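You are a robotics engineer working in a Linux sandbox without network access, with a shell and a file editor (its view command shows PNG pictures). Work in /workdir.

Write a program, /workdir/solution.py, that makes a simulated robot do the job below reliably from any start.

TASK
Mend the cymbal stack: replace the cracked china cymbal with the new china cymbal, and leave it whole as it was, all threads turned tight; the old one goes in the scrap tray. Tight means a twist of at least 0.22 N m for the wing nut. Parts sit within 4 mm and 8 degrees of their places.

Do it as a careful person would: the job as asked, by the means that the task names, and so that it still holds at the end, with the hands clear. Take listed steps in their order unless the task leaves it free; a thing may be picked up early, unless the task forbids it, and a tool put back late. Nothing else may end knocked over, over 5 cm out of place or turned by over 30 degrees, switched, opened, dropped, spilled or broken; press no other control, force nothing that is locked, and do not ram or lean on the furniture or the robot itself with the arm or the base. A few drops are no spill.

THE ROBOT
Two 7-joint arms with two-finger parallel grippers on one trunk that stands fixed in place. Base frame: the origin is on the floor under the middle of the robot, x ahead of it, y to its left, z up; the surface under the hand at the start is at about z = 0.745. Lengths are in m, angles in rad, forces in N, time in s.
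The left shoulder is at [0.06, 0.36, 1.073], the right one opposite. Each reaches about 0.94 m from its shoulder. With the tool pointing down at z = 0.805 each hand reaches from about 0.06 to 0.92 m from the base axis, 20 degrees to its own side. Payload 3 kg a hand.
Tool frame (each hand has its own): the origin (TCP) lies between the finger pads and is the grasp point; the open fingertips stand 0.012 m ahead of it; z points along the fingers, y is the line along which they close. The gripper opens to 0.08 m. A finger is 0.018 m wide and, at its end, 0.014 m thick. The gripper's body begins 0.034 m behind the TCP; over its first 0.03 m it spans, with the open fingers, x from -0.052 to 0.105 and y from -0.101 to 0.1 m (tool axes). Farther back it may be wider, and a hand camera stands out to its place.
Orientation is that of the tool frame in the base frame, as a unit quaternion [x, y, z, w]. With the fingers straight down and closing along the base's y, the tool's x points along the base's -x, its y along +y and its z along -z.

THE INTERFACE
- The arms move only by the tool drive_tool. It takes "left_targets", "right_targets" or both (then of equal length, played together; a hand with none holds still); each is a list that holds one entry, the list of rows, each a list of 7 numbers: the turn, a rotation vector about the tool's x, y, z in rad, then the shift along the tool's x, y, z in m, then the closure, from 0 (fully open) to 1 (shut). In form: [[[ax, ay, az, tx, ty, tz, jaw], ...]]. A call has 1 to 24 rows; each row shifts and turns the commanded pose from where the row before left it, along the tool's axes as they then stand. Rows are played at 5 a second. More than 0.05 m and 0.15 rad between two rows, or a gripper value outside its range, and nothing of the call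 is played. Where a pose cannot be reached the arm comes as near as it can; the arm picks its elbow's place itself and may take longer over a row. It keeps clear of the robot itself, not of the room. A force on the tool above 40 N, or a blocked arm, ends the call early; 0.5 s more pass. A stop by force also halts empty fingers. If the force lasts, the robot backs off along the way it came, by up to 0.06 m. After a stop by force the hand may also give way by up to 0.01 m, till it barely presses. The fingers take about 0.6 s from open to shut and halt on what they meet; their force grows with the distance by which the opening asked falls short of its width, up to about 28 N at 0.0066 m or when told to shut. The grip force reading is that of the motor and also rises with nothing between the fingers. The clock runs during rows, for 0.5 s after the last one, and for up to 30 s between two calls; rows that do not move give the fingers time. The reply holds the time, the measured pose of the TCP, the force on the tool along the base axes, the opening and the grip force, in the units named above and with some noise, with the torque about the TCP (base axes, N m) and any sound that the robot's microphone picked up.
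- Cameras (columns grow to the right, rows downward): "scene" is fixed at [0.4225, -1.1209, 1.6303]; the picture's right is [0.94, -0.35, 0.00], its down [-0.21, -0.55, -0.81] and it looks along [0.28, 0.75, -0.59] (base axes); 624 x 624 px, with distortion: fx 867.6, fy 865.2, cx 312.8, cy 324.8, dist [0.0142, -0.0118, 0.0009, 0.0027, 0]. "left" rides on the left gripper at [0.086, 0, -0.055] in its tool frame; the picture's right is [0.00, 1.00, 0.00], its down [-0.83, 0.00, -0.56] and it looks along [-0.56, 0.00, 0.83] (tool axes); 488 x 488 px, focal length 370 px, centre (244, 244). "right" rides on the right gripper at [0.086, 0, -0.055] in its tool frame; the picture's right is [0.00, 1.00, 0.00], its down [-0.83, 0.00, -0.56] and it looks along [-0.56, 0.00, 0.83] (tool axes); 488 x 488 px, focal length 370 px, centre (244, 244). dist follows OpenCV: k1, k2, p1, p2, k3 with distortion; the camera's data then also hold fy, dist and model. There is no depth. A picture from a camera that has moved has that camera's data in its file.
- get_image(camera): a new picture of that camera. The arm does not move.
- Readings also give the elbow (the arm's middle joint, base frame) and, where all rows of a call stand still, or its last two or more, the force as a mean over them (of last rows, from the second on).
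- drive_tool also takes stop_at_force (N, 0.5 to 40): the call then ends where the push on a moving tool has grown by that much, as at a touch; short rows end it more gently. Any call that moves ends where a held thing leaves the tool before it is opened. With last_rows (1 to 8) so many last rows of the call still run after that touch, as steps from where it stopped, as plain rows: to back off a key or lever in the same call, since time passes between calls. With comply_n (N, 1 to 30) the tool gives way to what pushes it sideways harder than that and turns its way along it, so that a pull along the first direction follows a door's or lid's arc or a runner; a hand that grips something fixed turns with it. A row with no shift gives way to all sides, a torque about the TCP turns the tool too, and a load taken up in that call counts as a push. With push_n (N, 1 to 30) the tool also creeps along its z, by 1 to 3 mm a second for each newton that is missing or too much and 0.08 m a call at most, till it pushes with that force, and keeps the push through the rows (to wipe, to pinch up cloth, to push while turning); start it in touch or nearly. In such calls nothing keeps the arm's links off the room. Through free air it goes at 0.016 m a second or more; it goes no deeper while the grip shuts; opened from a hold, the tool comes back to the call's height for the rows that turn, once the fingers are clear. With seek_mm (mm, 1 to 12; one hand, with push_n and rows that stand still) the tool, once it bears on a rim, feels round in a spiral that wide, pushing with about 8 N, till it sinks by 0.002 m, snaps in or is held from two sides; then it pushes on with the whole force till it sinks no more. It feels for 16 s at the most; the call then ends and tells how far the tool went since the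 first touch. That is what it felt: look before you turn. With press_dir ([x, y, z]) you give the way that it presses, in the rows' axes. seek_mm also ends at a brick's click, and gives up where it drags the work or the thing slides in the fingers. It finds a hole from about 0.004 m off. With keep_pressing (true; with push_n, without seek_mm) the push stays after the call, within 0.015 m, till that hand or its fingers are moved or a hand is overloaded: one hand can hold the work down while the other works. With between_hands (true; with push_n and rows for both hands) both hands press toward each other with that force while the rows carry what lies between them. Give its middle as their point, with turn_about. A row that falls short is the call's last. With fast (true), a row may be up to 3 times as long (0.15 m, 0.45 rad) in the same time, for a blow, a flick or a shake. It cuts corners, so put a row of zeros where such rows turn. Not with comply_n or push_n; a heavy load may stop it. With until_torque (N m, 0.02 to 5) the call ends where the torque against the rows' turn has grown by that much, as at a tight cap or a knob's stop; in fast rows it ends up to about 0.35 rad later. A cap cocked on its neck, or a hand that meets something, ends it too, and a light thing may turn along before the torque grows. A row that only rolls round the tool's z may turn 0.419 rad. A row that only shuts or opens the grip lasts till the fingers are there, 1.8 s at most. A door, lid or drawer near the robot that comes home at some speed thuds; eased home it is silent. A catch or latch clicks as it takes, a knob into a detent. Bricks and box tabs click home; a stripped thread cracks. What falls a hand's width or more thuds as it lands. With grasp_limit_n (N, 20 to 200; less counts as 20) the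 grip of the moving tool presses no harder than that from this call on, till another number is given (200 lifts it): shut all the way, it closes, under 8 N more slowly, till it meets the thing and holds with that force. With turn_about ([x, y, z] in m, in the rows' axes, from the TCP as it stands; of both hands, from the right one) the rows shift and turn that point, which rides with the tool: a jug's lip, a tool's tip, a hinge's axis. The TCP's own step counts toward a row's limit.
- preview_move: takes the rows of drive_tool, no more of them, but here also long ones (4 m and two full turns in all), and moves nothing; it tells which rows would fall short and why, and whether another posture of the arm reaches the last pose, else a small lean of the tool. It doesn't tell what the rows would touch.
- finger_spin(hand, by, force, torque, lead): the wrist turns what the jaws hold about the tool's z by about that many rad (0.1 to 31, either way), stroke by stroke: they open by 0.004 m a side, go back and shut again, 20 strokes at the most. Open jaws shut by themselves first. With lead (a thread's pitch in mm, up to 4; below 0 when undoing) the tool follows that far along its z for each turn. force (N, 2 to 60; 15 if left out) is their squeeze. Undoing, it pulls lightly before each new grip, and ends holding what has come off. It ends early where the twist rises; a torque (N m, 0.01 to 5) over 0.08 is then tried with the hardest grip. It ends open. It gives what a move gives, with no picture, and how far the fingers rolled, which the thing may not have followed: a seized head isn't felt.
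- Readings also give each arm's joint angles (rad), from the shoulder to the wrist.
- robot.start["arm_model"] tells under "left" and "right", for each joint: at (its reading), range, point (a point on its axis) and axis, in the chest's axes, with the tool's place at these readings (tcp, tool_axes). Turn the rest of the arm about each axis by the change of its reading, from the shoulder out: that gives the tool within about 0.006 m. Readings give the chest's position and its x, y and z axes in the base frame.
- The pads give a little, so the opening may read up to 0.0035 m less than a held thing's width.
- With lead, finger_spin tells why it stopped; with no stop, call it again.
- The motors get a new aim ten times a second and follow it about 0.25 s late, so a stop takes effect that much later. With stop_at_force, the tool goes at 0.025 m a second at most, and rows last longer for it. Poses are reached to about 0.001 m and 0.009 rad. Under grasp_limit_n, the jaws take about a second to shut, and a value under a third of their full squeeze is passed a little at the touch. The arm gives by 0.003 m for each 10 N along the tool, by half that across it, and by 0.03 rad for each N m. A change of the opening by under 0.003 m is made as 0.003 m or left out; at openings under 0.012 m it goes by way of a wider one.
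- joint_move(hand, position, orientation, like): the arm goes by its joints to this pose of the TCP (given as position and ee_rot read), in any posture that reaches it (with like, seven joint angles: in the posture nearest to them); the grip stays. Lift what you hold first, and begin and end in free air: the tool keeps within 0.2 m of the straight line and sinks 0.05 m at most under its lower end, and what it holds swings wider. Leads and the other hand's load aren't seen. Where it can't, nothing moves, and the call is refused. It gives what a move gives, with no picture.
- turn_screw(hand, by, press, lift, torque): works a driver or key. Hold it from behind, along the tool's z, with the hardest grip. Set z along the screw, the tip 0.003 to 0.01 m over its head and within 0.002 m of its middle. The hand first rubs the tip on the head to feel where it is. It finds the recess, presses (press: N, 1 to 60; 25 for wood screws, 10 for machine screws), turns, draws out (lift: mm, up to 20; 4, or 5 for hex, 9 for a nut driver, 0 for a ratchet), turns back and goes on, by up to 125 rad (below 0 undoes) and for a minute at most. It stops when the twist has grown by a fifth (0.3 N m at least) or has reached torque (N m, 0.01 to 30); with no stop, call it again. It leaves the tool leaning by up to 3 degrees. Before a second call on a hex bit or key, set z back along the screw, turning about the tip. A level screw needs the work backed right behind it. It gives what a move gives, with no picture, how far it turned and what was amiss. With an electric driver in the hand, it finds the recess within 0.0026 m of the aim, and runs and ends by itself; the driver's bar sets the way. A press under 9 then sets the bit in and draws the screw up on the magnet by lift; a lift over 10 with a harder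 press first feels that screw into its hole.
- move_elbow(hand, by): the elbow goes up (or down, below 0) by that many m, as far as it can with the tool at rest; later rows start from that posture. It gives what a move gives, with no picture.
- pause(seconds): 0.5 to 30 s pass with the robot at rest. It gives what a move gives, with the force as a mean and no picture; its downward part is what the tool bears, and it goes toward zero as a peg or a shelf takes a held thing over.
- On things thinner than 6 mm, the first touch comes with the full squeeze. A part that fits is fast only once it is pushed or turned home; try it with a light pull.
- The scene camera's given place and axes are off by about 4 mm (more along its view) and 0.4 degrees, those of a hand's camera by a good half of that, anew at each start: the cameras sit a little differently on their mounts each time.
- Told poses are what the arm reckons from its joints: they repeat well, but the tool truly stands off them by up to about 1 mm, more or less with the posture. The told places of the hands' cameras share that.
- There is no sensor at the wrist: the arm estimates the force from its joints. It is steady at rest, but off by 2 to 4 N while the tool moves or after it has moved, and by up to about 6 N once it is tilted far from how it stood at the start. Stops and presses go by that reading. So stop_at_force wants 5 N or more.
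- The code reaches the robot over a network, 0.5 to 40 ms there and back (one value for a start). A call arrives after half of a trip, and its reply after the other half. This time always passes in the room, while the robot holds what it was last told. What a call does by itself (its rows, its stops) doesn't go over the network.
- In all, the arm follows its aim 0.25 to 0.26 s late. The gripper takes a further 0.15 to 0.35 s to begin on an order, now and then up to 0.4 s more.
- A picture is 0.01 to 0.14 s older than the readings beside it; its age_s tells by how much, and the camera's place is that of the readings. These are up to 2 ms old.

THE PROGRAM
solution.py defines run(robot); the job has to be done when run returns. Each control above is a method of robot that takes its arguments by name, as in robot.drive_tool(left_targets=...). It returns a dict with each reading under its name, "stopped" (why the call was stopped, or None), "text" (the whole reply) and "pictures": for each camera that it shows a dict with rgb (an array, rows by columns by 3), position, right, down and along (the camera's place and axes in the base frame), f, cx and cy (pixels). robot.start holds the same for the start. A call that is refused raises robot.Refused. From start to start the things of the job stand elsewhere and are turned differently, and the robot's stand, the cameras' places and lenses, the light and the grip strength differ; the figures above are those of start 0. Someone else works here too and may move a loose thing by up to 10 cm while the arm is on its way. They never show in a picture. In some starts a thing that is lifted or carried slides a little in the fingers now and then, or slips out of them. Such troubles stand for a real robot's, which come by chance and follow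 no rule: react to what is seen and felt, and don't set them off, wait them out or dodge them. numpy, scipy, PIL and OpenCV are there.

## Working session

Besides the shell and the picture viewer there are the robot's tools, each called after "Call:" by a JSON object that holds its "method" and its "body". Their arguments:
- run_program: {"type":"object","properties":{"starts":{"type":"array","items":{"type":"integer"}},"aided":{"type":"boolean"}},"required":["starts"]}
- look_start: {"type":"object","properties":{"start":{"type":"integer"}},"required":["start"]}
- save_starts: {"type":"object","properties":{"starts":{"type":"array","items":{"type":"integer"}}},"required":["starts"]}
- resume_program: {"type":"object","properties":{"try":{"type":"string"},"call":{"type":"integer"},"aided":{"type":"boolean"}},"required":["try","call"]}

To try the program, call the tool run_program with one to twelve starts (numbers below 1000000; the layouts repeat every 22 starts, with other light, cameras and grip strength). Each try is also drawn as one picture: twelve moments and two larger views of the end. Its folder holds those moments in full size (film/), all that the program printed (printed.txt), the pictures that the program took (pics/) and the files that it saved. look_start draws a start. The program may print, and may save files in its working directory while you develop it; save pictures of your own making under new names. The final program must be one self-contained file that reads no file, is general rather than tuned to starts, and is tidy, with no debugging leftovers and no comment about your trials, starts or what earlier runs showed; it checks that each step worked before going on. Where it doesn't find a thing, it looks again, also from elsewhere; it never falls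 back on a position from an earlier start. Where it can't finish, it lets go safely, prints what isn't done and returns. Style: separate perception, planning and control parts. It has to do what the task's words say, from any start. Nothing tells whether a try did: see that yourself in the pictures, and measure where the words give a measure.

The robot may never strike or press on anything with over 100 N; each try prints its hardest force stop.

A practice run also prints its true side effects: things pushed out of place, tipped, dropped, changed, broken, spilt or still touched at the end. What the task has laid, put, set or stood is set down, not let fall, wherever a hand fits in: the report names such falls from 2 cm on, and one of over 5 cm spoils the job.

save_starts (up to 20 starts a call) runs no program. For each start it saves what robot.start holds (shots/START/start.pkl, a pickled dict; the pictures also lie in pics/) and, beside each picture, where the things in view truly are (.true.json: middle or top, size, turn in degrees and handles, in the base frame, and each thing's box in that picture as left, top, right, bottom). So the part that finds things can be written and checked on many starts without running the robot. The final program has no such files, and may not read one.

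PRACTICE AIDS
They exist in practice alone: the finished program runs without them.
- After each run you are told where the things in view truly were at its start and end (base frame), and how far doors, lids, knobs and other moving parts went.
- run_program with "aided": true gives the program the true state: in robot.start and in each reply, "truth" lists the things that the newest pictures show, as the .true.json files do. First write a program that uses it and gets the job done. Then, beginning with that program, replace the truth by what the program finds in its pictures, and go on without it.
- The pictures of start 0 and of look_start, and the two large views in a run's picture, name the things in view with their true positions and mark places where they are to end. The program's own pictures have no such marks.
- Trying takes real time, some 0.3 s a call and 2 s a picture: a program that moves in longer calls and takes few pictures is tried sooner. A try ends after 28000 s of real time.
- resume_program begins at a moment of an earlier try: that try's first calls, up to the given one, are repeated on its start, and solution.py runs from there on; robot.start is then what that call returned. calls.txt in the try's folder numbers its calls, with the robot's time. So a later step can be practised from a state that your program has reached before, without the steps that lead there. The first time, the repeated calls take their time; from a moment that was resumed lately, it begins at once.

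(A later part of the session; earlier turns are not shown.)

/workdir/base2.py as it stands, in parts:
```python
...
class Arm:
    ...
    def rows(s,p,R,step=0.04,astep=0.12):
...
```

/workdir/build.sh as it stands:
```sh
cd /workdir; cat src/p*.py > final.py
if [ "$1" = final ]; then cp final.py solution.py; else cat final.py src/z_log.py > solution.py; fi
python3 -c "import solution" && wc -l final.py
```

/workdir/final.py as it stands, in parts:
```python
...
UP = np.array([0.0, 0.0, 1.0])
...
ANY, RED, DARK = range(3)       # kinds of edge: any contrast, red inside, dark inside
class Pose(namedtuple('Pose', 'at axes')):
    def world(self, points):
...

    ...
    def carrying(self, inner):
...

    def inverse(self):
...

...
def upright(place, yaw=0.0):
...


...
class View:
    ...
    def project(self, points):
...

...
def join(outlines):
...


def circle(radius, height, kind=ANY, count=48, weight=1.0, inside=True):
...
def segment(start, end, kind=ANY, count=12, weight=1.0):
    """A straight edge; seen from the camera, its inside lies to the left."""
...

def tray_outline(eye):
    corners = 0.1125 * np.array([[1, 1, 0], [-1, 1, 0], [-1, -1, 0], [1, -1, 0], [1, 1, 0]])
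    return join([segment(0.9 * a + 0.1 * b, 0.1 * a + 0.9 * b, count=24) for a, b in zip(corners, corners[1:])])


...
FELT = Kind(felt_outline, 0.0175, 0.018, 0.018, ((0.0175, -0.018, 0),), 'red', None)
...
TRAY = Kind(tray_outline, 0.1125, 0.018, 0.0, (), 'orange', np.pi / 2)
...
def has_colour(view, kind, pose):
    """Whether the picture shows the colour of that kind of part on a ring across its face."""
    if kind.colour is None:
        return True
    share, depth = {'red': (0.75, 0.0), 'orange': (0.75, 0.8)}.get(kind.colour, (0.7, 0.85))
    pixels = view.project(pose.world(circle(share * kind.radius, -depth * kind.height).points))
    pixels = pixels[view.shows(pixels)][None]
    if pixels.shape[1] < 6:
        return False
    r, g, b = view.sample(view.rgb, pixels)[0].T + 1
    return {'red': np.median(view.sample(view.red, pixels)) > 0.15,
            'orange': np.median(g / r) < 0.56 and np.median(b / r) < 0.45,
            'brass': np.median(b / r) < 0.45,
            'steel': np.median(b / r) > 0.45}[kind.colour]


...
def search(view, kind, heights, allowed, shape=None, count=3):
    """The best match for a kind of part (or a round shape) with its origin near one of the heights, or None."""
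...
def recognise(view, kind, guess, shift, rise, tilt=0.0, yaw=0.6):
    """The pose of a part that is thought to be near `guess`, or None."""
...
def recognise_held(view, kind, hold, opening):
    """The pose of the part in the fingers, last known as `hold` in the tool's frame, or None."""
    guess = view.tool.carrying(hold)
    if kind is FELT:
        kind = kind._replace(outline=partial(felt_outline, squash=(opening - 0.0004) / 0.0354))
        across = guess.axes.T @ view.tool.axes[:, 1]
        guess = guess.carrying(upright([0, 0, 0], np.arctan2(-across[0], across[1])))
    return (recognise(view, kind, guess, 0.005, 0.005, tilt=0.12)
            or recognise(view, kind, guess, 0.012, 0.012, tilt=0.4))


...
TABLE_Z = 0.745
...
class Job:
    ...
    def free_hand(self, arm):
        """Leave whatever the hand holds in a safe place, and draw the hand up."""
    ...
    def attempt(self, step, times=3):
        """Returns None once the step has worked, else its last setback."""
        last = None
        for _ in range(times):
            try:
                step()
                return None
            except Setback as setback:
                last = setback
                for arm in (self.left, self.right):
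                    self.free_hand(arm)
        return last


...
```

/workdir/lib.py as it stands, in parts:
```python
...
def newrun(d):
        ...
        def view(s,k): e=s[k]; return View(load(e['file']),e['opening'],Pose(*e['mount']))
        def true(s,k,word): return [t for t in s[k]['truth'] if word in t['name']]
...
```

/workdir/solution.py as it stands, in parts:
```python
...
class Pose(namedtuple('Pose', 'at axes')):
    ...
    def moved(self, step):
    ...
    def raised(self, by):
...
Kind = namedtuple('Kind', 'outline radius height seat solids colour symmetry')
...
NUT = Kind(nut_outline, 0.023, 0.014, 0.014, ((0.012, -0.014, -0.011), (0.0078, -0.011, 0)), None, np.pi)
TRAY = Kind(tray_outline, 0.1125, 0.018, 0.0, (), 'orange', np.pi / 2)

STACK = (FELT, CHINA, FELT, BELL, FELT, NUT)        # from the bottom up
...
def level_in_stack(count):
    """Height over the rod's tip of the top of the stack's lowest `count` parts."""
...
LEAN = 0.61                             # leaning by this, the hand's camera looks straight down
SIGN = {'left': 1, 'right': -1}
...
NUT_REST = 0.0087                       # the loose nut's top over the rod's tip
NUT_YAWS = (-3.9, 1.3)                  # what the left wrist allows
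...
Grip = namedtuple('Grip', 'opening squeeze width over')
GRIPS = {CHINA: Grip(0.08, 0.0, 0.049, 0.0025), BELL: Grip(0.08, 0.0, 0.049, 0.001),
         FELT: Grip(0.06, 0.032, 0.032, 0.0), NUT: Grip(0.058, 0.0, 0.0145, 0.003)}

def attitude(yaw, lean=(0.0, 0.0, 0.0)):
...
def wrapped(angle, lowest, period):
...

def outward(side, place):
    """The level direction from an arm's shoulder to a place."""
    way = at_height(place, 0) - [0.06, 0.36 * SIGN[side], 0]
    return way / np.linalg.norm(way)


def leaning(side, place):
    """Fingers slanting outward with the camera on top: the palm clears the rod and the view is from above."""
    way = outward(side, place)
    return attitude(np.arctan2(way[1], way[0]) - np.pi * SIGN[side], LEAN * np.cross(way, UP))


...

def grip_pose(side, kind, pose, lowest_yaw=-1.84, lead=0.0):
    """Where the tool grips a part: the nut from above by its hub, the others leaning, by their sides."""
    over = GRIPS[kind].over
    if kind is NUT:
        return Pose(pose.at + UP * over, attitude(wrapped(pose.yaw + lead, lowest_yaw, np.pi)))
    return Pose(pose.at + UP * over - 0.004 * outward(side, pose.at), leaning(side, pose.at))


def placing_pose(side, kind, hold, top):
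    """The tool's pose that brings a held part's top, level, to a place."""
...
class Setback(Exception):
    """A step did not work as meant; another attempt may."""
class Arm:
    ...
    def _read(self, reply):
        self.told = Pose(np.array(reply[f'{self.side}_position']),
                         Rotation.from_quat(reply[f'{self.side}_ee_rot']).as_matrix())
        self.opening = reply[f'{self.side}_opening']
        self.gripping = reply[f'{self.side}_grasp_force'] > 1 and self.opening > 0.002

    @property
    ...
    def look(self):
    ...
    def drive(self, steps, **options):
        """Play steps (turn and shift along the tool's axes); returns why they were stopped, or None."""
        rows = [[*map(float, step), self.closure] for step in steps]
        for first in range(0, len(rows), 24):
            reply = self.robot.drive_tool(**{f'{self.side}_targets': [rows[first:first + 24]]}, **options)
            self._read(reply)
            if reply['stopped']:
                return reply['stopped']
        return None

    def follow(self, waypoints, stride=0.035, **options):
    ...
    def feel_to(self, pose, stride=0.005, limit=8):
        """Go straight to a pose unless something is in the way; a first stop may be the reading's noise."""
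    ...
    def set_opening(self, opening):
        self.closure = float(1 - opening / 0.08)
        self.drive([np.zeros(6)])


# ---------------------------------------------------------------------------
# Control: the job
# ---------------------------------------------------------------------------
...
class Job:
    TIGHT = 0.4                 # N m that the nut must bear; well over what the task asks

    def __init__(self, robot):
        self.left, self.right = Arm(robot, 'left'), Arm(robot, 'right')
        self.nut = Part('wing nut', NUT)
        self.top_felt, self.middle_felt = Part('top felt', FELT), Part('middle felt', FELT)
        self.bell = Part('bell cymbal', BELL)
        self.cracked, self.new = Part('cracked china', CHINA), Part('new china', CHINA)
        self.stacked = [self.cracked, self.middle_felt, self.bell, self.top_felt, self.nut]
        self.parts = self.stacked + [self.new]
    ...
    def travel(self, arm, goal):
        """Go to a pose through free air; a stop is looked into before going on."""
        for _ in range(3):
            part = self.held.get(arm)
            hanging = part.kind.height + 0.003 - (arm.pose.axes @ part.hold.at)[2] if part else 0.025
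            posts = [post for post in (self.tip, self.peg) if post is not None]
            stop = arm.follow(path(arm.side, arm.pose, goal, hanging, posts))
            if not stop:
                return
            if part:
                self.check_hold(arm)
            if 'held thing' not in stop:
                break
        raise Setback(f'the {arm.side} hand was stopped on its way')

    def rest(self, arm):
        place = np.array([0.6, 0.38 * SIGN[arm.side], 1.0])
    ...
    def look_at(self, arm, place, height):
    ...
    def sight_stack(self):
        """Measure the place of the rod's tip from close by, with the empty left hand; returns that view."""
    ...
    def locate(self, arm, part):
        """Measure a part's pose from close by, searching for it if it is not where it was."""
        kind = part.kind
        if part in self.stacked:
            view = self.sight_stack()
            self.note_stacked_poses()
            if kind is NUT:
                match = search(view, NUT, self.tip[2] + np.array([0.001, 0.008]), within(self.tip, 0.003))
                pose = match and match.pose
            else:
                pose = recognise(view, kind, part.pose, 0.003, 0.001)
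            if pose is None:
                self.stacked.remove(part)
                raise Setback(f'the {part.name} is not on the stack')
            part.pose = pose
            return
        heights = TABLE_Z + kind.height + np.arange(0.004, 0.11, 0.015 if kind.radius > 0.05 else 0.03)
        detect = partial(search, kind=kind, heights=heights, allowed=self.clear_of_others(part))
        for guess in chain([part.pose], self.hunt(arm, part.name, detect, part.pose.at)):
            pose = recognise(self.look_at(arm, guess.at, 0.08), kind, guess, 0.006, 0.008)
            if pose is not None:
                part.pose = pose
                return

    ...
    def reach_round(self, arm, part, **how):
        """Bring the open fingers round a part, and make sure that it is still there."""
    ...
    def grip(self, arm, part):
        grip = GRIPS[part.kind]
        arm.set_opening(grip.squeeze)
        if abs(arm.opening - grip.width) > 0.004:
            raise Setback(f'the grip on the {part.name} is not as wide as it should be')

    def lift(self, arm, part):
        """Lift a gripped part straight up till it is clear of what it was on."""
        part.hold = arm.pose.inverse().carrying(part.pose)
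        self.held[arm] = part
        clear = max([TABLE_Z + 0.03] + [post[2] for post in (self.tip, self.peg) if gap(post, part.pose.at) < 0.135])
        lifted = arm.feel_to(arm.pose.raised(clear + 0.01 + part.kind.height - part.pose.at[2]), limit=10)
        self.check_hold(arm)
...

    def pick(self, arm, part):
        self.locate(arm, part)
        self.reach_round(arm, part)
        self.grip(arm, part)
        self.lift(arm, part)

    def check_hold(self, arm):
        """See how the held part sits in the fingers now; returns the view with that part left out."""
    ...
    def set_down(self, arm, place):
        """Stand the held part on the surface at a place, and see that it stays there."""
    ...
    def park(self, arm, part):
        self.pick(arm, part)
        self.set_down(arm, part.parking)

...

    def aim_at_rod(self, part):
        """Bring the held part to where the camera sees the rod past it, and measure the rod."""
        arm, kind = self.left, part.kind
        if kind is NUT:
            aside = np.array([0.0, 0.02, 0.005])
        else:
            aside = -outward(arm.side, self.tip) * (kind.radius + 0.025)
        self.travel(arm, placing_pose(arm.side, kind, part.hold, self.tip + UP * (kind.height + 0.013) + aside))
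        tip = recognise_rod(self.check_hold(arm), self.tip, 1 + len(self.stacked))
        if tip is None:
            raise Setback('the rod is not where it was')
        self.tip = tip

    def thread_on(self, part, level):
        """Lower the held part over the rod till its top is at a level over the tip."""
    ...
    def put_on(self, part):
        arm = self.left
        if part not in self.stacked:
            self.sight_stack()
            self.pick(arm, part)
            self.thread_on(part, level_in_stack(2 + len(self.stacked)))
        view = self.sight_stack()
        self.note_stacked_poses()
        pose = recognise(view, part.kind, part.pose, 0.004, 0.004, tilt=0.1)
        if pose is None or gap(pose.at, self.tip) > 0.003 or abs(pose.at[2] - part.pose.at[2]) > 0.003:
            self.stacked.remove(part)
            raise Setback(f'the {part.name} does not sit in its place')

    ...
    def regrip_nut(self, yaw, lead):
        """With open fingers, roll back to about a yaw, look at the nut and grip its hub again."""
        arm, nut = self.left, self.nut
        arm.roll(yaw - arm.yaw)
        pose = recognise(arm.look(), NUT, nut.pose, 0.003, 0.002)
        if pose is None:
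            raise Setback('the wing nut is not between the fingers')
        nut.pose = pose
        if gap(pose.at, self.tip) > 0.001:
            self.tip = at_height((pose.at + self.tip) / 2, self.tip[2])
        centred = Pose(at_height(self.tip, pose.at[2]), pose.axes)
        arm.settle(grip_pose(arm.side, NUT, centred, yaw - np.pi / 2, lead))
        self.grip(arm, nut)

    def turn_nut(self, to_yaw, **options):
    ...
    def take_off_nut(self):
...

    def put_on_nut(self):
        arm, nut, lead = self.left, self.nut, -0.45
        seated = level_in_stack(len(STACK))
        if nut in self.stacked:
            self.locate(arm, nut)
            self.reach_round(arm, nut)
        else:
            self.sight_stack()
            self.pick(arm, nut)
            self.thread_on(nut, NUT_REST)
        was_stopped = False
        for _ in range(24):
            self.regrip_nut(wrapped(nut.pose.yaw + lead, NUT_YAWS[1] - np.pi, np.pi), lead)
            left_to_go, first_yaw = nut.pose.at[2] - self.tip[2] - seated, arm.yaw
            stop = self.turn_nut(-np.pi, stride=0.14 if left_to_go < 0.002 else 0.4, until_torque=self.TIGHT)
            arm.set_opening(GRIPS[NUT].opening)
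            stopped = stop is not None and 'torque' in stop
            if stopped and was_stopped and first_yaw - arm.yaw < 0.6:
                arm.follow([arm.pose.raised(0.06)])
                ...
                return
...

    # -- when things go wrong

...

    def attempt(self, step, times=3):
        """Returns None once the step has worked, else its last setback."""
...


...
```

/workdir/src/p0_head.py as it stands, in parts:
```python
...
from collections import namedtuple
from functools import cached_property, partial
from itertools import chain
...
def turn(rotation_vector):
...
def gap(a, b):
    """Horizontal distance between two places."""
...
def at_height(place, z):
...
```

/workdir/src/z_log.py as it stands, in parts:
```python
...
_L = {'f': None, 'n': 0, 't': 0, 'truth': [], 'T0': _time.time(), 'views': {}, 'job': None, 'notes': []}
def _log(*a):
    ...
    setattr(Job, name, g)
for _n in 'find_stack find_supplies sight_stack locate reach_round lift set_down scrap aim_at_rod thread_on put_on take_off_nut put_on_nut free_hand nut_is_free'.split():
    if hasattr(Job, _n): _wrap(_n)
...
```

```bash
cd /workdir && cp -r src src_v1 && python3 - <<'EOF'
import re
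def sub(f, a, b, n=1):
    s=open(f).read(); assert s.count(a)>=1, (f,a); assert n==0 or s.count(a)==n,(f,a,s.count(a)); open(f,'w').write(s.replace(a,b))
P2,P3,P4,P5=['src/p%s.py'%x for x in ('2_parts','3_plan','4_arm','5_job')]
# ---- perception
sub(P2,'''def tray_outline(eye):
    corners = 0.1125 * np.array([[1, 1, 0], [-1, 1, 0], [-1, -1, 0], [1, -1, 0], [1, 1, 0]])
    return join([segment(0.9 * a + 0.1 * b, 0.1 * a + 0.9 * b, count=24) for a, b in zip(corners, corners[1:])])
''','''def square(half, height, kind=ANY):
    """The sides of a level square, without its corners."""
    corners = half * np.array([[1, 1, 0], [-1, 1, 0], [-1, -1, 0], [1, -1, 0], [1, 1, 0]]) + UP * height
    return join([segment(0.9 * a + 0.1 * b, 0.1 * a + 0.9 * b, kind, 24) for a, b in zip(corners, corners[1:])])


def tray_outline(eye):
    return square(0.1125, 0, RED)
''')
sub(P2,'''    """Whether the picture shows the colour of that kind of part on a ring across its face."""
    if kind.colour is None:
        return True
    share, depth = {'red': (0.75, 0.0), 'orange': (0.75, 0.8)}.get(kind.colour, (0.7, 0.85))
    pixels = view.project(pose.world(circle(share * kind.radius, -depth * kind.height).points))
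''','''    """Whether the picture shows the colour of that kind of part on a band across its face."""
    if kind.colour is None:
        return True
    bow = circle(0.7 * kind.radius, -0.85 * kind.height)
    band = {'red': circle(0.75 * kind.radius, 0), 'orange': square(0.9 * kind.radius, -0.01)}.get(kind.colour, bow)
    pixels = view.project(pose.world(band.points))
''')
sub(P2,'''    guess = view.tool.carrying(hold)
    if kind is FELT:
        kind = kind._replace(outline=partial(felt_outline, squash=(opening - 0.0004) / 0.0354))
        across = guess.axes.T @ view.tool.axes[:, 1]
        guess = guess.carrying(upright([0, 0, 0], np.arctan2(-across[0], across[1])))
    return (recognise(view, kind, guess, 0.005, 0.005, tilt=0.12)
            or recognise(view, kind, guess, 0.012, 0.012, tilt=0.4))
''','''    guess, squashed = view.tool.carrying(hold), upright([0, 0, 0])
    if kind is FELT:
        kind = kind._replace(outline=partial(felt_outline, squash=(opening - 0.0004) / 0.0354))
        across = guess.axes.T @ view.tool.axes[:, 1]
        squashed = upright([0, 0, 0], np.arctan2(-across[0], across[1]))
    pose = (recognise(view, kind, guess.carrying(squashed), 0.005, 0.005, tilt=0.12)
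            or recognise(view, kind, guess.carrying(squashed), 0.012, 0.012, tilt=0.4))
    return pose and pose.carrying(squashed.inverse())
''')
EOF
python3 - <<'EOF'
import os; os.chdir('/workdir')
from lib import *
import sys
for kind_edge in (RED, ANY):
    T=TRAY._replace(outline=lambda eye: square(0.1125,0,kind_edge))
    E=[]
    for d in sorted(glob.glob('runs/018_start*')):
        r=newrun(d)
        calls=[int(l.split()[0]) for l in open(d+'/log.txt') if 'search 0.1125' in l][:3]
        for i,k in enumerate(calls):
            m=search(r.view(k),T,[0.775],anywhere); t=r.true(k,'scrap tray')[0]
            E.append([i,*((m.pose.at-[*t['centre'][:2],0.779])*1000),m.score,(np.degrees(m.pose.yaw)+45)%90-45] if m else [i]+[np.nan]*5)
    E=np.array(E)
    for i in range(3): print(kind_edge,i,E[E[:,0]==i,1:].mean(0),E[E[:,0]==i,1:].min(0),E[E[:,0]==i,1:].max(0))
EOF
```

```text
1 0 [-1.86  4.4   1.12  0.59 -0.09] [-4.56 -0.27 -1.49  0.54 -0.36] [1.16 6.32 2.87 0.64 0.24]
1 1 [-0.64  0.83  1.59  0.63 -0.08] [-2.62 -1.13  0.5   0.6  -0.28] [2.   2.66 2.71 0.66 0.2 ]
1 2 [-0.68  0.79  1.65  0.63 -0.09] [-2.81 -1.53  0.39  0.6  -0.33] [2.17 2.98 2.7  0.66 0.17]
0 0 [-0.38  2.07 -2.64  0.78 -0.03] [-3.05 -2.68 -5.45  0.74 -0.25] [2.63 4.11 0.26 0.85 0.26]
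0 1 [ 0.2   0.06 -1.46  0.76 -0.01] [-1.75 -2.16 -2.62  0.73 -0.29] [ 2.57  1.71 -0.08  0.79  0.23]
0 2 [-0.17  0.18 -1.72  0.76 -0.01] [-1.99 -2.51 -5.86  0.72 -0.26] [2.81 2.41 0.24 0.79 0.23]
```

```bash
cd /workdir && python3 - <<'EOF'
def sub(f, a, b, n=1):
    s=open(f).read(); assert s.count(a)>=1, (f,a); assert n==0 or s.count(a)==n,(f,a,s.count(a)); open(f,'w').write(s.replace(a,b))
P2,P3,P4,P5=['src/p%s.py'%x for x in ('2_parts','3_plan','4_arm','5_job')]
sub(P2,'''def square(half, height, kind=ANY):''','''def square(half, height):''')
sub(P2,'0.1 * a + 0.9 * b, kind, 24)','0.1 * a + 0.9 * b, count=24)')
sub(P2,'square(0.1125, 0, RED)','square(0.1125, 0)')
sub(P2,"TRAY = Kind(tray_outline, 0.1125, 0.018,","TRAY = Kind(tray_outline, 0.1125, 0.021,")
# ---- planning
sub(P3,'''FELT: Grip(0.06, 0.032, 0.032, 0.0), NUT: Grip(0.058, 0.0, 0.0145, 0.003)}''','''FELT: Grip(0.06, 0.0325, 0.033, 0.0015), NUT: Grip(0.058, 0.0, 0.0145, 0.004)}''')
sub(P3,'''def outward(side, place):
    """The level direction from an arm's shoulder to a place."""
    way = at_height(place, 0) - [0.06, 0.36 * SIGN[side], 0]
    return way / np.linalg.norm(way)


def leaning(side, place):
    """Fingers slanting outward with the camera on top: the palm clears the rod and the view is from above."""
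    way = outward(side, place)
    return attitude(np.arctan2(way[1], way[0]) - np.pi * SIGN[side], LEAN * np.cross(way, UP))
''','''def bearing(side, place):
    """The direction from an arm's shoulder to a place, as an angle."""
    return float(np.arctan2(place[1] - 0.36 * SIGN[side], place[0] - 0.06))


def outward(side, place, swing=0.0):
    return turn(UP * (bearing(side, place) + swing))[:, 0]


def leaning(side, place, swing=0.0):
    """Fingers slanting outward with the camera on top: the palm clears the rod and the view is from above."""
    return attitude(bearing(side, place) + swing - np.pi, LEAN * np.cross(outward(side, place, swing), UP))
''')
sub(P3,'''def grip_pose(side, kind, pose, lowest_yaw=-1.84, lead=0.0):''','''def grip_pose(side, kind, pose, swing=0.0, lowest_yaw=-1.84):''')
sub(P3,'''attitude(wrapped(pose.yaw + lead, lowest_yaw, np.pi)))
    return Pose(pose.at + UP * over - 0.004 * outward(side, pose.at), leaning(side, pose.at))
''','''attitude(wrapped(pose.yaw + swing, lowest_yaw, np.pi)))
    return Pose(pose.at + UP * over - 0.004 * outward(side, pose.at, swing), leaning(side, pose.at, swing))


def clearest_swing(side, kind, pose, wish, obstacles):
    """The turn of a grip about the vertical, near the wished one, that keeps the hand off cylinders (top, radius)."""
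    half = GRIPS[kind].opening / 2 + 0.007
    hand = np.array([(0, y, 0.016) for y in (-half, half)]
                    + [(x, y, -0.034) for x in (-0.035, 0.03) for y in np.linspace(-0.09, 0.09, 7)])

    def cost(swing):
        points = grip_pose(side, kind, pose, swing).world(hand)
        return 0.005 * abs(swing - wish) + sum(max(radius + 0.012 - gap(point, top), 0) for top, radius in obstacles
                                               for point in points if point[2] < top[2] + 0.003)
    return min([wish, *np.linspace(-0.6, 1.2, 7) * SIGN[side]], key=cost)
''')
# ---- arm
sub(P4,'''        self.gripping = reply[f'{self.side}_grasp_force'] > 1 and self.opening > 0.002
''','''        self.squeeze = reply[f'{self.side}_grasp_force']
        self.gripping = self.squeeze > 0.8 and self.opening > 0.002
        self.twist = reply[f'{self.side}_moment'][2]
''')
sub(P4,'''            reply = self.robot.drive_tool(**{f'{self.side}_targets': [rows[first:first + 24]]}, **options)
''','''            try:
                reply = self.robot.drive_tool(**{f'{self.side}_targets': [rows[first:first + 24]]}, **options)
            except self.robot.Refused as refusal:
                raise Setback(f'a move of the {self.side} hand was refused: {refusal}')
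''')
sub(P4,'''        self.drive([np.zeros(6)])
''','''        self.drive([np.zeros(6)])

    def hold_still(self):
        return self.drive([np.zeros(6)] * 3)
''')
# ---- job
sub(P5,'''    TIGHT = 0.4                 # N m that the nut must bear; well over what the task asks
''','''    TIGHT = 0.32                # N m that the nut must bear at rest: the task's 0.22 and the reading's error
''')
sub(P5,'''            pose = recognise(self.look_at(arm, guess.at, 0.08), kind, guess, 0.006, 0.008)
''','''            view = self.look_at(arm, guess.at, 0.08)
            pose = recognise(view, kind, guess, 0.006, 0.008) or recognise(view, kind, guess, 0.008, 0.012, tilt=0.25)
''')
sub(P5,'''        grip = GRIPS[part.kind]
        arm.set_opening(grip.squeeze)
        if abs(arm.opening - grip.width) > 0.004:
''','''        grip = GRIPS[part.kind]
        if part.kind is not FELT:
            arm.set_opening(grip.squeeze)
        else:
            for _ in range(6):          # felt may spring away from the fingers as they meet it
                arm.set_opening(grip.squeeze + 0.0065)
                arm.set_opening(grip.squeeze)
                if not arm.hold_still() and 1.2 < arm.squeeze < 4.5:
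                    break
        if not arm.gripping or abs(arm.opening - grip.width) > 0.004:
''')
sub(P5,'''    def pick(self, arm, part):
        self.locate(arm, part)
        self.reach_round(arm, part)
''','''    def swing_for(self, arm, part, destination):
        """How to turn the grip, so that the hand is clear of other parts and the part arrives unturned."""
        if part in self.stacked or part.kind is NUT:
            return 0.0
        wish = 0.0
        if destination is not None:
            wish = part.pose.yaw + bearing(arm.side, destination) - bearing(arm.side, part.pose.at)
        obstacles = [(other.pose.at + UP * top, radius) for other in self.parts if other is not part
                     for radius, _, top in other.kind.solids]
        return clearest_swing(arm.side, part.kind, part.pose, np.clip(wish, -0.6, 0.7), obstacles)

    def pick(self, arm, part, destination=None):
        self.locate(arm, part)
        self.reach_round(arm, part, swing=self.swing_for(arm, part, destination))
''')
sub(P5,'''    def aim_at_rod(self, part):
        """Bring the held part to where the camera sees the rod past it, and measure the rod."""''','''    def aim_at_rod(self, part):
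        """Bring the held part to where the camera sees the rod past it, and see that the rod has not moved."""''')
sub(P5,'''        if tip is None:
            raise Setback('the rod is not where it was')
        self.tip = tip
''','''        if tip is None or gap(tip, self.tip) > 0.004:
            raise Setback('the rod is not where it was')
''')
sub(P5,'''            self.pick(arm, part)
            self.thread_on(part, level''','''            self.pick(arm, part, self.tip)
            self.thread_on(part, level''')
sub(P5,'''0.004, 0.004, tilt=0.1)
        if pose is None or gap(pose.at, self.tip) > 0.003 or abs(pose.at[2] - part.pose.at[2]) > 0.003:''','''0.004, 0.005, tilt=0.03)
        if pose is None or gap(pose.at, self.tip) > 0.003 or abs(pose.at[2] - part.pose.at[2]) > 0.004:''')
sub(P5,'''        pose = recognise(arm.look(), NUT, nut.pose, 0.003, 0.002)''','''        pose = recognise(arm.look(), NUT, upright(nut.pose.at, nut.pose.yaw), 0.003, 0.002)''')
sub(P5,'''grip_pose(arm.side, NUT, centred, yaw - np.pi / 2, lead))''','''grip_pose(arm.side, NUT, centred, lead, yaw - np.pi / 2))''')
s=open(P5).read()
a=s.index('    def put_on_nut(self):'); b=s.index('    # -- when things go wrong')
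s=s[:a]+'''    def twist_nut(self):
        """Turn the nut on in small steps till it resists the resting hand; returns the twist that letting go takes off."""
        arm = self.left
        arm.hold_still()
        unloaded = arm.twist
        while arm.yaw > -np.pi and arm.twist - unloaded < self.TIGHT + 0.03:
            self.turn_nut(arm.yaw - 0.1)
            arm.hold_still()
        loaded = arm.twist
        arm.set_opening(GRIPS[NUT].opening)
        return loaded - arm.twist

    def put_on_nut(self):
        arm, nut, lead = self.left, self.nut, -0.45
        if nut in self.stacked:
            self.locate(arm, nut)
            self.reach_round(arm, nut)
        else:
            self.sight_stack()
            self.pick(arm, nut)
            self.thread_on(nut, NUT_REST)
        resisted = False
        for _ in range(24):
            self.regrip_nut(wrapped(nut.pose.yaw + lead, NUT_YAWS[1] - np.pi, np.pi), lead)
            down = nut.pose.at[2] - self.tip[2] < level_in_stack(len(STACK)) + 0.002
            if resisted and down:
                if self.twist_nut() >= self.TIGHT:
                    arm.follow([arm.pose.raised(0.06)])
                    return
                continue
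            stop = self.turn_nut(-np.pi, stride=0.14 if down or resisted else 0.4, until_torque=0.4)
            arm.set_opening(GRIPS[NUT].opening)
            if stop and resisted:
                self.take_off_nut()
                raise Setback('the wing nut binds before it is down')
            resisted = bool(stop)
        raise Setback('the wing nut does not get tight')

'''+s[b:]
open(P5,'w').write(s)
sub(P5,'''            try:
                self.check_hold(arm)
                self.set_down(arm, part.parking)
            except Setback:
                pass
''','''            with suppress(Setback):
                self.travel(arm, placing_pose(arm.side, part.kind, part.hold, part.parking + UP * 0.07))
                top = part.parking + UP * (part.kind.height - 0.002)
                arm.feel_to(placing_pose(arm.side, part.kind, part.hold, top), stride=0.003)
''')
sub(P5,'def attempt(self, step, times=3):','def attempt(self, step, times=5):')
sub('src/p0_head.py','from functools','from contextlib import suppress\nfrom functools')
sub('src/z_log.py',"free_hand nut_is_free'","free_hand nut_is_free twist_nut'")
open('src/z_log.py','a').write('''_tw = Job.twist_nut
def _tw2(self):
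    y = self.left.yaw; t = _tw(self); _L['notes'].append('twist %.2f after %d deg' % (t, np.degrees(y - self.left.yaw))); return t
Job.twist_nut = _tw2
_sw = Job.swing_for
def _sw2(self, *a):
    s = _sw(self, *a); _log('      swing', round(s, 2)); return s
Job.swing_for = _sw2
''')
EOF
sh build.sh; grep -n "Refused" runs/00*/solution.py | head -3
```

```text
1175 final.py
```

```bash
cd /workdir && python3 - <<'EOF'
def sub(f, a, b, n=1):
    s=open(f).read(); assert s.count(a)>=1, (f,a); assert n==0 or s.count(a)==n,(f,a,s.count(a)); open(f,'w').write(s.replace(a,b))
P2,P3,P4,P5=['src/p%s.py'%x for x in ('2_parts','3_plan','4_arm','5_job')]
sub(P5,'''        while arm.yaw > -np.pi and arm.twist - unloaded < self.TIGHT + 0.03:
            self.turn_nut(arm.yaw - 0.1)
            arm.hold_still()
''','''        for yaw in np.arange(arm.yaw - 0.1, -np.pi, -0.1):
            self.turn_nut(yaw)
            arm.hold_still()
            if arm.twist - unloaded > self.TIGHT + 0.03:
                break
''')
sub(P5,'''                top = part.parking + UP * (part.kind.height - 0.002)
                arm.feel_to(placing_pose(arm.side, part.kind, part.hold, top), stride=0.003)
''','''            above_table = arm.pose.carrying(part.hold).at[2] - part.kind.height - TABLE_Z
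            arm.feel_to(arm.pose.raised(-above_table - 0.002), stride=0.003)
''')
sub(P5,'''                for arm in (self.left, self.right):
                    self.free_hand(arm)
''','''                for arm in (self.left, self.right):
                    with suppress(Setback):
                        self.free_hand(arm)
''')
EOF
sh build.sh
```

```text
1178 final.py
```

Call:
{"method": "run_program", "body": {"starts": [27,28,29,30,31,32,33,34,35,36,37,38], "aided": true}}

```text
start 27: the program ran to its end; ended at 676 s after 486 calls; force stops 0; side effects: none; picture: runs/025_start27/film.png
truly, at the start (base frame, m): cymbal felt middle [0.785, 0.145, 0.845], turned -90.0 degrees; new china cymbal middle [0.81, -0.1, 0.796], turned -90.0 degrees; small bell cymbal middle [0.785, 0.145, 0.823], turned -90.0 degrees; wing nut middle [0.785, 0.145, 0.865], turned -90.0 degrees; cracked china cymbal middle [0.785, 0.145, 0.801], turned -90.0 degrees; scrap top [0.865, -0.327, 0.758], turned -90.0 degrees; table cymbal stand middle [0.785, 0.145, 0.81], turned -90.0 degrees; yellow band t-shirt middle [0.962, 0.408, 0.78], its own corners (two of the hem, then the upper outer ends) [[1.004, 0.434, 0.746], [0.964, 0.397, 0.746], [0.849, 0.435, 0.746], [0.932, 0.444, 0.746]], the middle of its top edge [0.93, 0.429, 0.803], 16% lying open; cymbal kit board middle [0.85, -0.1, 0.783], turned -90.0 degrees
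truly, at the end (base frame, m): cymbal felt middle [0.785, 0.144, 0.844], turned -96.0 degrees; new china cymbal middle [0.786, 0.143, 0.8], turned -96.0 degrees; small bell cymbal middle [0.785, 0.143, 0.822], turned -95.0 degrees; wing nut middle [0.785, 0.145, 0.864], turned -88.0 degrees; cracked china cymbal middle [0.865, -0.328, 0.773], turned -137.0 degrees; scrap top [0.865, -0.327, 0.758], turned -90.0 degrees; scrap tray middle [0.865, -0.327, 0.766], turned -90.0 degrees; table cymbal stand middle [0.785, 0.145, 0.81], turned -95.0 degrees; yellow band t-shirt middle [0.962, 0.408, 0.78], its own corners (two of the hem, then the upper outer ends) [[1.004, 0.434, 0.746], [0.964, 0.397, 0.746], [0.849, 0.435, 0.746], [0.932, 0.444, 0.746]], the middle of its top edge [0.93, 0.429, 0.803], 16% lying open
The stack is mended and the cracked china lies in the scrap tray.
calls 486 sim 676.3 real 960 ['twist 0.73 after 11 deg']

start 28: the program ran to its end; ended at 687 s after 501 calls; force stops 0; side effects: none; picture: runs/025_start28/film.png
truly, at the start (base frame, m): cymbal felt middle [0.785, 0.095, 0.845], turned -90.0 degrees; new china cymbal middle [0.81, -0.15, 0.796], turned -90.0 degrees; small bell cymbal middle [0.785, 0.095, 0.823], turned -90.0 degrees; wing nut middle [0.785, 0.095, 0.865], turned -90.0 degrees; cracked china cymbal middle [0.785, 0.095, 0.801], turned -90.0 degrees; scrap top [0.865, -0.377, 0.758], turned -90.0 degrees; table cymbal stand middle [0.785, 0.095, 0.81], turned -90.0 degrees
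truly, at the end (base frame, m): cymbal felt middle [0.786, 0.094, 0.844], turned -91.0 degrees; new china cymbal middle [0.786, 0.094, 0.8], turned -92.0 degrees; small bell cymbal middle [0.786, 0.093, 0.822], turned -91.0 degrees; wing nut middle [0.786, 0.095, 0.864], turned -65.0 degrees; cracked china cymbal middle [0.864, -0.377, 0.773], turned -136.0 degrees; scrap top [0.865, -0.377, 0.758], turned -90.0 degrees; scrap tray middle [0.865, -0.377, 0.766], turned -90.0 degrees; table cymbal stand middle [0.786, 0.095, 0.81], turned -91.0 degrees; cymbal kit board middle [0.85, -0.15, 0.783], turned -90.0 degrees; yellow band t-shirt middle [0.962, 0.358, 0.78], its own corners (two of the hem, then the upper outer ends) [[1.004, 0.384, 0.746], [0.964, 0.347, 0.746], [0.849, 0.385, 0.746], [0.932, 0.394, 0.746]], the middle of its top edge [0.93, 0.379, 0.803], 16% lying open
The stack is mended and the cracked china lies in the scrap tray.
calls 501 sim 686.8 real 1035 ['twist 0.32 after 57 deg']

start 29: the program ran to its end; ended at 705 s after 509 calls; force stops 0; side effects: none; picture: runs/025_start29/film.png
truly, at the start (base frame, m): cymbal felt middle [0.835, 0.195, 0.845], turned -90.0 degrees; new china cymbal middle [0.86, -0.05, 0.796], turned -90.0 degrees; small bell cymbal middle [0.835, 0.195, 0.823], turned -90.0 degrees; wing nut middle [0.835, 0.195, 0.865], turned -90.0 degrees; cracked china cymbal middle [0.835, 0.195, 0.801], turned -90.0 degrees; scrap top [0.915, -0.277, 0.758], turned -90.0 degrees; table cymbal stand middle [0.835, 0.195, 0.81], turned -90.0 degrees
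truly, at the end (base frame, m): cymbal felt middle [0.835, 0.195, 0.844], turned -96.0 degrees; new china cymbal middle [0.834, 0.196, 0.8], turned -96.0 degrees; small bell cymbal middle [0.836, 0.195, 0.822], turned -96.0 degrees; wing nut middle [0.835, 0.195, 0.864], turned -22.0 degrees; cracked china cymbal middle [0.914, -0.278, 0.773], turned -133.0 degrees; scrap top [0.915, -0.277, 0.758], turned -90.0 degrees; table cymbal stand middle [0.835, 0.195, 0.81], turned -95.0 degrees; scrap tray middle [0.915, -0.277, 0.766], turned -90.0 degrees
The stack is mended and the cracked china lies in the scrap tray.
calls 509 sim 704.5 real 981 ['117:the wing nut sits badly in the fingers', 'twist 0.51 after 11 deg']

start 30: the program ran to its end; ended at 717 s after 531 calls; force stops 0; side effects: none; picture: runs/025_start30/film.png
truly, at the start (base frame, m): cymbal felt middle [0.785, 0.095, 0.845], turned -90.0 degrees; new china cymbal middle [0.81, -0.15, 0.796], turned -90.0 degrees; small bell cymbal middle [0.785, 0.095, 0.823], turned -90.0 degrees; wing nut middle [0.785, 0.095, 0.865], turned -90.0 degrees; cracked china cymbal middle [0.785, 0.095, 0.801], turned -90.0 degrees; scrap top [0.865, -0.377, 0.758], turned -90.0 degrees; table cymbal stand middle [0.785, 0.095, 0.81], turned -90.0 degrees
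truly, at the end (base frame, m): cymbal felt middle [0.783, 0.094, 0.844], turned -89.0 degrees; new china cymbal middle [0.783, 0.093, 0.8], turned -90.0 degrees; small bell cymbal middle [0.783, 0.094, 0.822], turned -97.0 degrees; wing nut middle [0.784, 0.094, 0.864], turned -90.0 degrees; cracked china cymbal middle [0.863, -0.377, 0.773], turned -136.0 degrees; scrap top [0.865, -0.377, 0.758], turned -90.0 degrees; scrap tray middle [0.865, -0.377, 0.766], turned -90.0 degrees; table cymbal stand middle [0.784, 0.094, 0.81], turned -96.0 degrees; cymbal kit board middle [0.85, -0.15, 0.783], turned -90.0 degrees; yellow band t-shirt middle [0.962, 0.358, 0.78], its own corners (two of the hem, then the upper outer ends) [[1.004, 0.384, 0.746], [0.964, 0.347, 0.746], [0.849, 0.385, 0.746], [0.932, 0.394, 0.746]], the middle of its top edge [0.93, 0.379, 0.803], 16% lying open
The stack is mended and the cracked china lies in the scrap tray.
calls 531 sim 716.8 real 1087 ['twist 0.73 after 81 deg']

start 31: the program ran to its end; ended at 697 s after 515 calls; force stops 0; side effects: none; picture: runs/025_start31/film.png
truly, at the start (base frame, m): cymbal felt middle [0.785, 0.095, 0.845], turned -90.0 degrees; new china cymbal middle [0.81, -0.15, 0.796], turned -90.0 degrees; small bell cymbal middle [0.785, 0.095, 0.823], turned -90.0 degrees; wing nut middle [0.785, 0.095, 0.865], turned -90.0 degrees; cracked china cymbal middle [0.785, 0.095, 0.801], turned -90.0 degrees; scrap top [0.865, -0.377, 0.758], turned -90.0 degrees; cymbal kit board middle [0.85, -0.15, 0.783], turned -90.0 degrees; scrap tray middle [0.865, -0.377, 0.766], turned -90.0 degrees; table cymbal stand middle [0.785, 0.095, 0.81], turned -90.0 degrees
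truly, at the end (base frame, m): cymbal felt middle [0.787, 0.095, 0.844], turned -91.0 degrees; new china cymbal middle [0.787, 0.095, 0.799], turned -91.0 degrees; small bell cymbal middle [0.787, 0.094, 0.822], turned -92.0 degrees; wing nut middle [0.786, 0.094, 0.864], turned -163.0 degrees; cracked china cymbal middle [0.864, -0.378, 0.773], turned -136.0 degrees; scrap top [0.865, -0.377, 0.758], turned -90.0 degrees; scrap tray middle [0.865, -0.377, 0.766], turned -90.0 degrees; table cymbal stand middle [0.786, 0.094, 0.81], turned -91.0 degrees; cymbal kit board middle [0.85, -0.15, 0.783], turned -90.0 degrees; yellow band t-shirt middle [0.962, 0.358, 0.78], its own corners (two of the hem, then the upper outer ends) [[1.004, 0.384, 0.746], [0.964, 0.347, 0.746], [0.849, 0.385, 0.746], [0.932, 0.394, 0.746]], the middle of its top edge [0.93, 0.379, 0.803], 16% lying open
The stack is mended and the cracked china lies in the scrap tray.
calls 515 sim 697.5 real 1066 ['twist 0.53 after 92 deg']

start 32: the program ran to its end; ended at 969 s after 788 calls; force stops 0; side effects: none; picture: runs/025_start32/film.png
truly, at the start (base frame, m): cymbal felt middle [0.785, 0.145, 0.845], turned -90.0 degrees; new china cymbal middle [0.81, -0.1, 0.796], turned -90.0 degrees; small bell cymbal middle [0.785, 0.145, 0.823], turned -90.0 degrees; wing nut middle [0.785, 0.145, 0.865], turned -90.0 degrees; cracked china cymbal middle [0.785, 0.145, 0.801], turned -90.0 degrees; scrap top [0.865, -0.327, 0.758], turned -90.0 degrees; cymbal kit board middle [0.85, -0.1, 0.783], turned -90.0 degrees; table cymbal stand middle [0.785, 0.145, 0.81], turned -90.0 degrees; scrap tray middle [0.865, -0.327, 0.766], turned -90.0 degrees
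truly, at the end (base frame, m): cymbal felt middle [0.786, 0.144, 0.844], turned -97.0 degrees; new china cymbal middle [0.787, 0.145, 0.799], turned -95.0 degrees; small bell cymbal middle [0.787, 0.144, 0.822], turned -96.0 degrees; wing nut middle [0.786, 0.144, 0.864], turned -161.0 degrees; cracked china cymbal middle [0.866, -0.327, 0.773], turned -136.0 degrees; scrap top [0.865, -0.328, 0.758], turned -90.0 degrees; scrap tray middle [0.865, -0.328, 0.766], turned -90.0 degrees; table cymbal stand middle [0.786, 0.144, 0.81], turned -94.0 degrees; yellow band t-shirt middle [0.962, 0.408, 0.78], its own corners (two of the hem, then the upper outer ends) [[1.004, 0.434, 0.746], [0.964, 0.397, 0.746], [0.849, 0.435, 0.746], [0.932, 0.444, 0.746]], the middle of its top edge [0.93, 0.429, 0.803], 16% lying open
The stack is mended and the cracked china lies in the scrap tray.
calls 788 sim 968.9 real 1916 ['274:the middle felt is not between the fingers', 'twist -0.03 after 85 deg', 'twist -0.08 after 177 deg', 'twist -0.12 after 183 deg', 'twist -0.03 after 178 deg', 'twist 0.30 after 184 deg', 'twist 0.42 after 23 deg']

start 33: the program ran to its end; ended at 670 s after 489 calls; force stops 0; side effects: none; picture: runs/025_start33/film.png
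truly, at the start (base frame, m): cymbal felt middle [0.785, 0.095, 0.845], turned -90.0 degrees; new china cymbal middle [0.81, -0.15, 0.796], turned -90.0 degrees; small bell cymbal middle [0.785, 0.095, 0.823], turned -90.0 degrees; wing nut middle [0.785, 0.095, 0.865], turned -90.0 degrees; cracked china cymbal middle [0.785, 0.095, 0.801], turned -90.0 degrees; scrap top [0.865, -0.377, 0.758], turned -90.0 degrees; cymbal kit board middle [0.85, -0.15, 0.783], turned -90.0 degrees
truly, at the end (base frame, m): cymbal felt middle [0.785, 0.095, 0.844], turned -91.0 degrees; new china cymbal middle [0.785, 0.094, 0.8], turned -92.0 degrees; small bell cymbal middle [0.786, 0.095, 0.822], turned -92.0 degrees; wing nut middle [0.785, 0.095, 0.864], turned -68.0 degrees; cracked china cymbal middle [0.864, -0.376, 0.773], turned -136.0 degrees; scrap top [0.865, -0.377, 0.758], turned -90.0 degrees; scrap tray middle [0.865, -0.377, 0.766], turned -90.0 degrees; table cymbal stand middle [0.785, 0.095, 0.81], turned -91.0 degrees; cymbal kit board middle [0.85, -0.15, 0.783], turned -90.0 degrees; yellow band t-shirt middle [0.962, 0.358, 0.78], its own corners (two of the hem, then the upper outer ends) [[1.004, 0.384, 0.746], [0.964, 0.347, 0.746], [0.849, 0.385, 0.746], [0.932, 0.394, 0.746]], the middle of its top edge [0.93, 0.379, 0.803], 16% lying open
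The stack is mended and the cracked china lies in the scrap tray.
calls 489 sim 670.1 real 961 ['twist 0.37 after 11 deg']

start 34: the program ran to its end; ended at 690 s after 493 calls; force stops 0; side effects: none; picture: runs/025_start34/film.png
truly, at the start (base frame, m): cymbal felt middle [0.785, 0.095, 0.845], turned -90.0 degrees; new china cymbal middle [0.81, -0.15, 0.796], turned -90.0 degrees; small bell cymbal middle [0.785, 0.095, 0.823], turned -90.0 degrees; wing nut middle [0.785, 0.095, 0.865], turned -90.0 degrees; cracked china cymbal middle [0.785, 0.095, 0.801], turned -90.0 degrees; scrap top [0.865, -0.377, 0.758], turned -90.0 degrees; table cymbal stand middle [0.785, 0.095, 0.81], turned -90.0 degrees
truly, at the end (base frame, m): cymbal felt middle [0.785, 0.094, 0.844], turned -92.0 degrees; new china cymbal middle [0.785, 0.093, 0.799], turned -98.0 degrees; small bell cymbal middle [0.785, 0.093, 0.822], turned -97.0 degrees; wing nut middle [0.785, 0.094, 0.864], turned -43.0 degrees; cracked china cymbal middle [0.865, -0.379, 0.773], turned -137.0 degrees; scrap top [0.865, -0.377, 0.758], turned -90.0 degrees; scrap tray middle [0.865, -0.377, 0.766], turned -90.0 degrees; table cymbal stand middle [0.785, 0.094, 0.81], turned -97.0 degrees; cymbal kit board middle [0.85, -0.15, 0.783], turned -90.0 degrees; yellow band t-shirt middle [0.962, 0.358, 0.78], its own corners (two of the hem, then the upper outer ends) [[1.004, 0.384, 0.746], [0.964, 0.347, 0.746], [0.849, 0.385, 0.746], [0.932, 0.394, 0.746]], the middle of its top edge [0.93, 0.379, 0.803], 16% lying open
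The stack is mended and the cracked china lies in the scrap tray.
calls 493 sim 690.2 real 1001 ['twist 0.74 after 11 deg']

start 35: the program ran to its end; ended at 706 s after 521 calls; force stops 0; side effects: none; picture: runs/025_start35/film.png
truly, at the start (base frame, m): cymbal felt middle [0.785, 0.095, 0.845], turned -90.0 degrees; new china cymbal middle [0.81, -0.15, 0.796], turned -90.0 degrees; small bell cymbal middle [0.785, 0.095, 0.823], turned -90.0 degrees; wing nut middle [0.785, 0.095, 0.865], turned -90.0 degrees; cracked china cymbal middle [0.785, 0.095, 0.801], turned -90.0 degrees; scrap top [0.865, -0.377, 0.758], turned -90.0 degrees; cymbal kit board middle [0.85, -0.15, 0.783], turned -90.0 degrees; scrap tray middle [0.865, -0.377, 0.766], turned -90.0 degrees
truly, at the end (base frame, m): cymbal felt middle [0.784, 0.094, 0.844], turned -89.0 degrees; new china cymbal middle [0.785, 0.094, 0.8], turned -92.0 degrees; small bell cymbal middle [0.785, 0.094, 0.822], turned -92.0 degrees; wing nut middle [0.785, 0.095, 0.864], turned -82.0 degrees; cracked china cymbal middle [0.866, -0.376, 0.773], turned -137.0 degrees; scrap top [0.865, -0.377, 0.758], turned -90.0 degrees; scrap tray middle [0.865, -0.377, 0.766], turned -90.0 degrees; table cymbal stand middle [0.785, 0.094, 0.81], turned -92.0 degrees; cymbal kit board middle [0.85, -0.15, 0.783], turned -90.0 degrees; yellow band t-shirt middle [0.962, 0.358, 0.78], its own corners (two of the hem, then the upper outer ends) [[1.004, 0.384, 0.746], [0.964, 0.347, 0.746], [0.849, 0.385, 0.746], [0.932, 0.394, 0.746]], the middle of its top edge [0.93, 0.379, 0.803], 16% lying open
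The stack is mended and the cracked china lies in the scrap tray.
calls 521 sim 706.5 real 1053 ['twist 0.53 after 51 deg']

start 36: the program ran to its end; ended at 671 s after 490 calls; force stops 0; side effects: none; picture: runs/025_start36/film.png
truly, at the start (base frame, m): cymbal felt middle [0.785, 0.195, 0.845], turned -90.0 degrees; new china cymbal middle [0.81, -0.05, 0.796], turned -90.0 degrees; small bell cymbal middle [0.785, 0.195, 0.823], turned -90.0 degrees; wing nut middle [0.785, 0.195, 0.865], turned -90.0 degrees; cracked china cymbal middle [0.785, 0.195, 0.801], turned -90.0 degrees; scrap top [0.865, -0.277, 0.758], turned -90.0 degrees; scrap tray middle [0.865, -0.277, 0.766], turned -90.0 degrees; table cymbal stand middle [0.785, 0.195, 0.81], turned -90.0 degrees; cymbal kit board middle [0.85, -0.05, 0.783], turned -90.0 degrees
truly, at the end (base frame, m): cymbal felt middle [0.785, 0.195, 0.844], turned -93.0 degrees; new china cymbal middle [0.786, 0.196, 0.8], turned -91.0 degrees; small bell cymbal middle [0.786, 0.196, 0.822], turned -91.0 degrees; wing nut middle [0.785, 0.195, 0.864], turned -156.0 degrees; cracked china cymbal middle [0.863, -0.278, 0.773], turned -137.0 degrees; scrap top [0.865, -0.277, 0.758], turned -90.0 degrees; table cymbal stand middle [0.785, 0.195, 0.81], turned -90.0 degrees; scrap tray middle [0.865, -0.277, 0.766], turned -90.0 degrees; yellow band t-shirt middle [0.962, 0.458, 0.78], its own corners (two of the hem, then the upper outer ends) [[1.004, 0.484, 0.746], [0.965, 0.447, 0.746], [0.849, 0.485, 0.746], [0.932, 0.494, 0.746]], the middle of its top edge [0.93, 0.479, 0.803], 16% lying open
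The stack is mended and the cracked china lies in the scrap tray.
calls 490 sim 671.5 real 983 ['twist 0.32 after 5 deg']

start 37: the program ran to its end; ended at 752 s after 557 calls; force stops 0; side effects: none; picture: runs/025_start37/film.png
truly, at the start (base frame, m): cymbal felt middle [0.785, 0.095, 0.845], turned -90.0 degrees; new china cymbal middle [0.81, -0.15, 0.796], turned -90.0 degrees; small bell cymbal middle [0.785, 0.095, 0.823], turned -90.0 degrees; wing nut middle [0.785, 0.095, 0.865], turned -90.0 degrees; cracked china cymbal middle [0.785, 0.095, 0.801], turned -90.0 degrees; scrap top [0.865, -0.377, 0.758], turned -90.0 degrees; table cymbal stand middle [0.785, 0.095, 0.81], turned -90.0 degrees; cymbal kit board middle [0.85, -0.15, 0.783], turned -90.0 degrees; scrap tray middle [0.865, -0.377, 0.766], turned -90.0 degrees
truly, at the end (base frame, m): cymbal felt middle [0.783, 0.096, 0.844], turned -45.0 degrees; new china cymbal middle [0.784, 0.095, 0.799], turned -87.0 degrees; small bell cymbal middle [0.785, 0.096, 0.822], turned -92.0 degrees; wing nut middle [0.784, 0.095, 0.864], turned -146.0 degrees; cracked china cymbal middle [0.863, -0.378, 0.773], turned -135.0 degrees; scrap top [0.865, -0.377, 0.758], turned -90.0 degrees; scrap tray middle [0.865, -0.377, 0.766], turned -90.0 degrees; table cymbal stand middle [0.784, 0.095, 0.81], turned -92.0 degrees; cymbal kit board middle [0.85, -0.15, 0.783], turned -90.0 degrees; yellow band t-shirt middle [0.962, 0.358, 0.78], its own corners (two of the hem, then the upper outer ends) [[1.004, 0.384, 0.746], [0.964, 0.347, 0.746], [0.849, 0.385, 0.746], [0.932, 0.394, 0.746]], the middle of its top edge [0.93, 0.379, 0.803], 16% lying open
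The stack is mended and the cracked china lies in the scrap tray.
calls 557 sim 752.3 real 1113 ['353:the top felt has slipped out of the fingers', 'twist 0.29 after 69 deg', 'twist 0.39 after 40 deg']

start 38: the program ran to its end; ended at 715 s after 531 calls; force stops 0; side effects: none; picture: runs/025_start38/film.png
truly, at the start (base frame, m): cymbal felt middle [0.785, 0.095, 0.845], turned -90.0 degrees; new china cymbal middle [0.81, -0.15, 0.796], turned -90.0 degrees; small bell cymbal middle [0.785, 0.095, 0.823], turned -90.0 degrees; wing nut middle [0.785, 0.095, 0.865], turned -90.0 degrees; cracked china cymbal middle [0.785, 0.095, 0.801], turned -90.0 degrees; scrap top [0.865, -0.377, 0.758], turned -90.0 degrees; table cymbal stand middle [0.785, 0.095, 0.81], turned -90.0 degrees
truly, at the end (base frame, m): cymbal felt middle [0.786, 0.094, 0.844], turned -83.0 degrees; new china cymbal middle [0.786, 0.094, 0.8], turned -92.0 degrees; small bell cymbal middle [0.785, 0.094, 0.822], turned -91.0 degrees; wing nut middle [0.785, 0.095, 0.864], turned -117.0 degrees; cracked china cymbal middle [0.865, -0.377, 0.773], turned -127.0 degrees; scrap top [0.865, -0.377, 0.758], turned -90.0 degrees; scrap tray middle [0.865, -0.377, 0.766], turned -90.0 degrees; table cymbal stand middle [0.785, 0.095, 0.81], turned -91.0 degrees; cymbal kit board middle [0.85, -0.15, 0.783], turned -90.0 degrees; yellow band t-shirt middle [0.962, 0.358, 0.78], its own corners (two of the hem, then the upper outer ends) [[1.004, 0.385, 0.746], [0.964, 0.348, 0.746], [0.849, 0.385, 0.746], [0.932, 0.394, 0.746]], the middle of its top edge [0.93, 0.379, 0.803], 16% lying open
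The stack is mended and the cracked china lies in the scrap tray.
calls 531 sim 715.5 real 1131 ['twist 0.25 after 69 deg', 'twist 0.54 after 40 deg']
```

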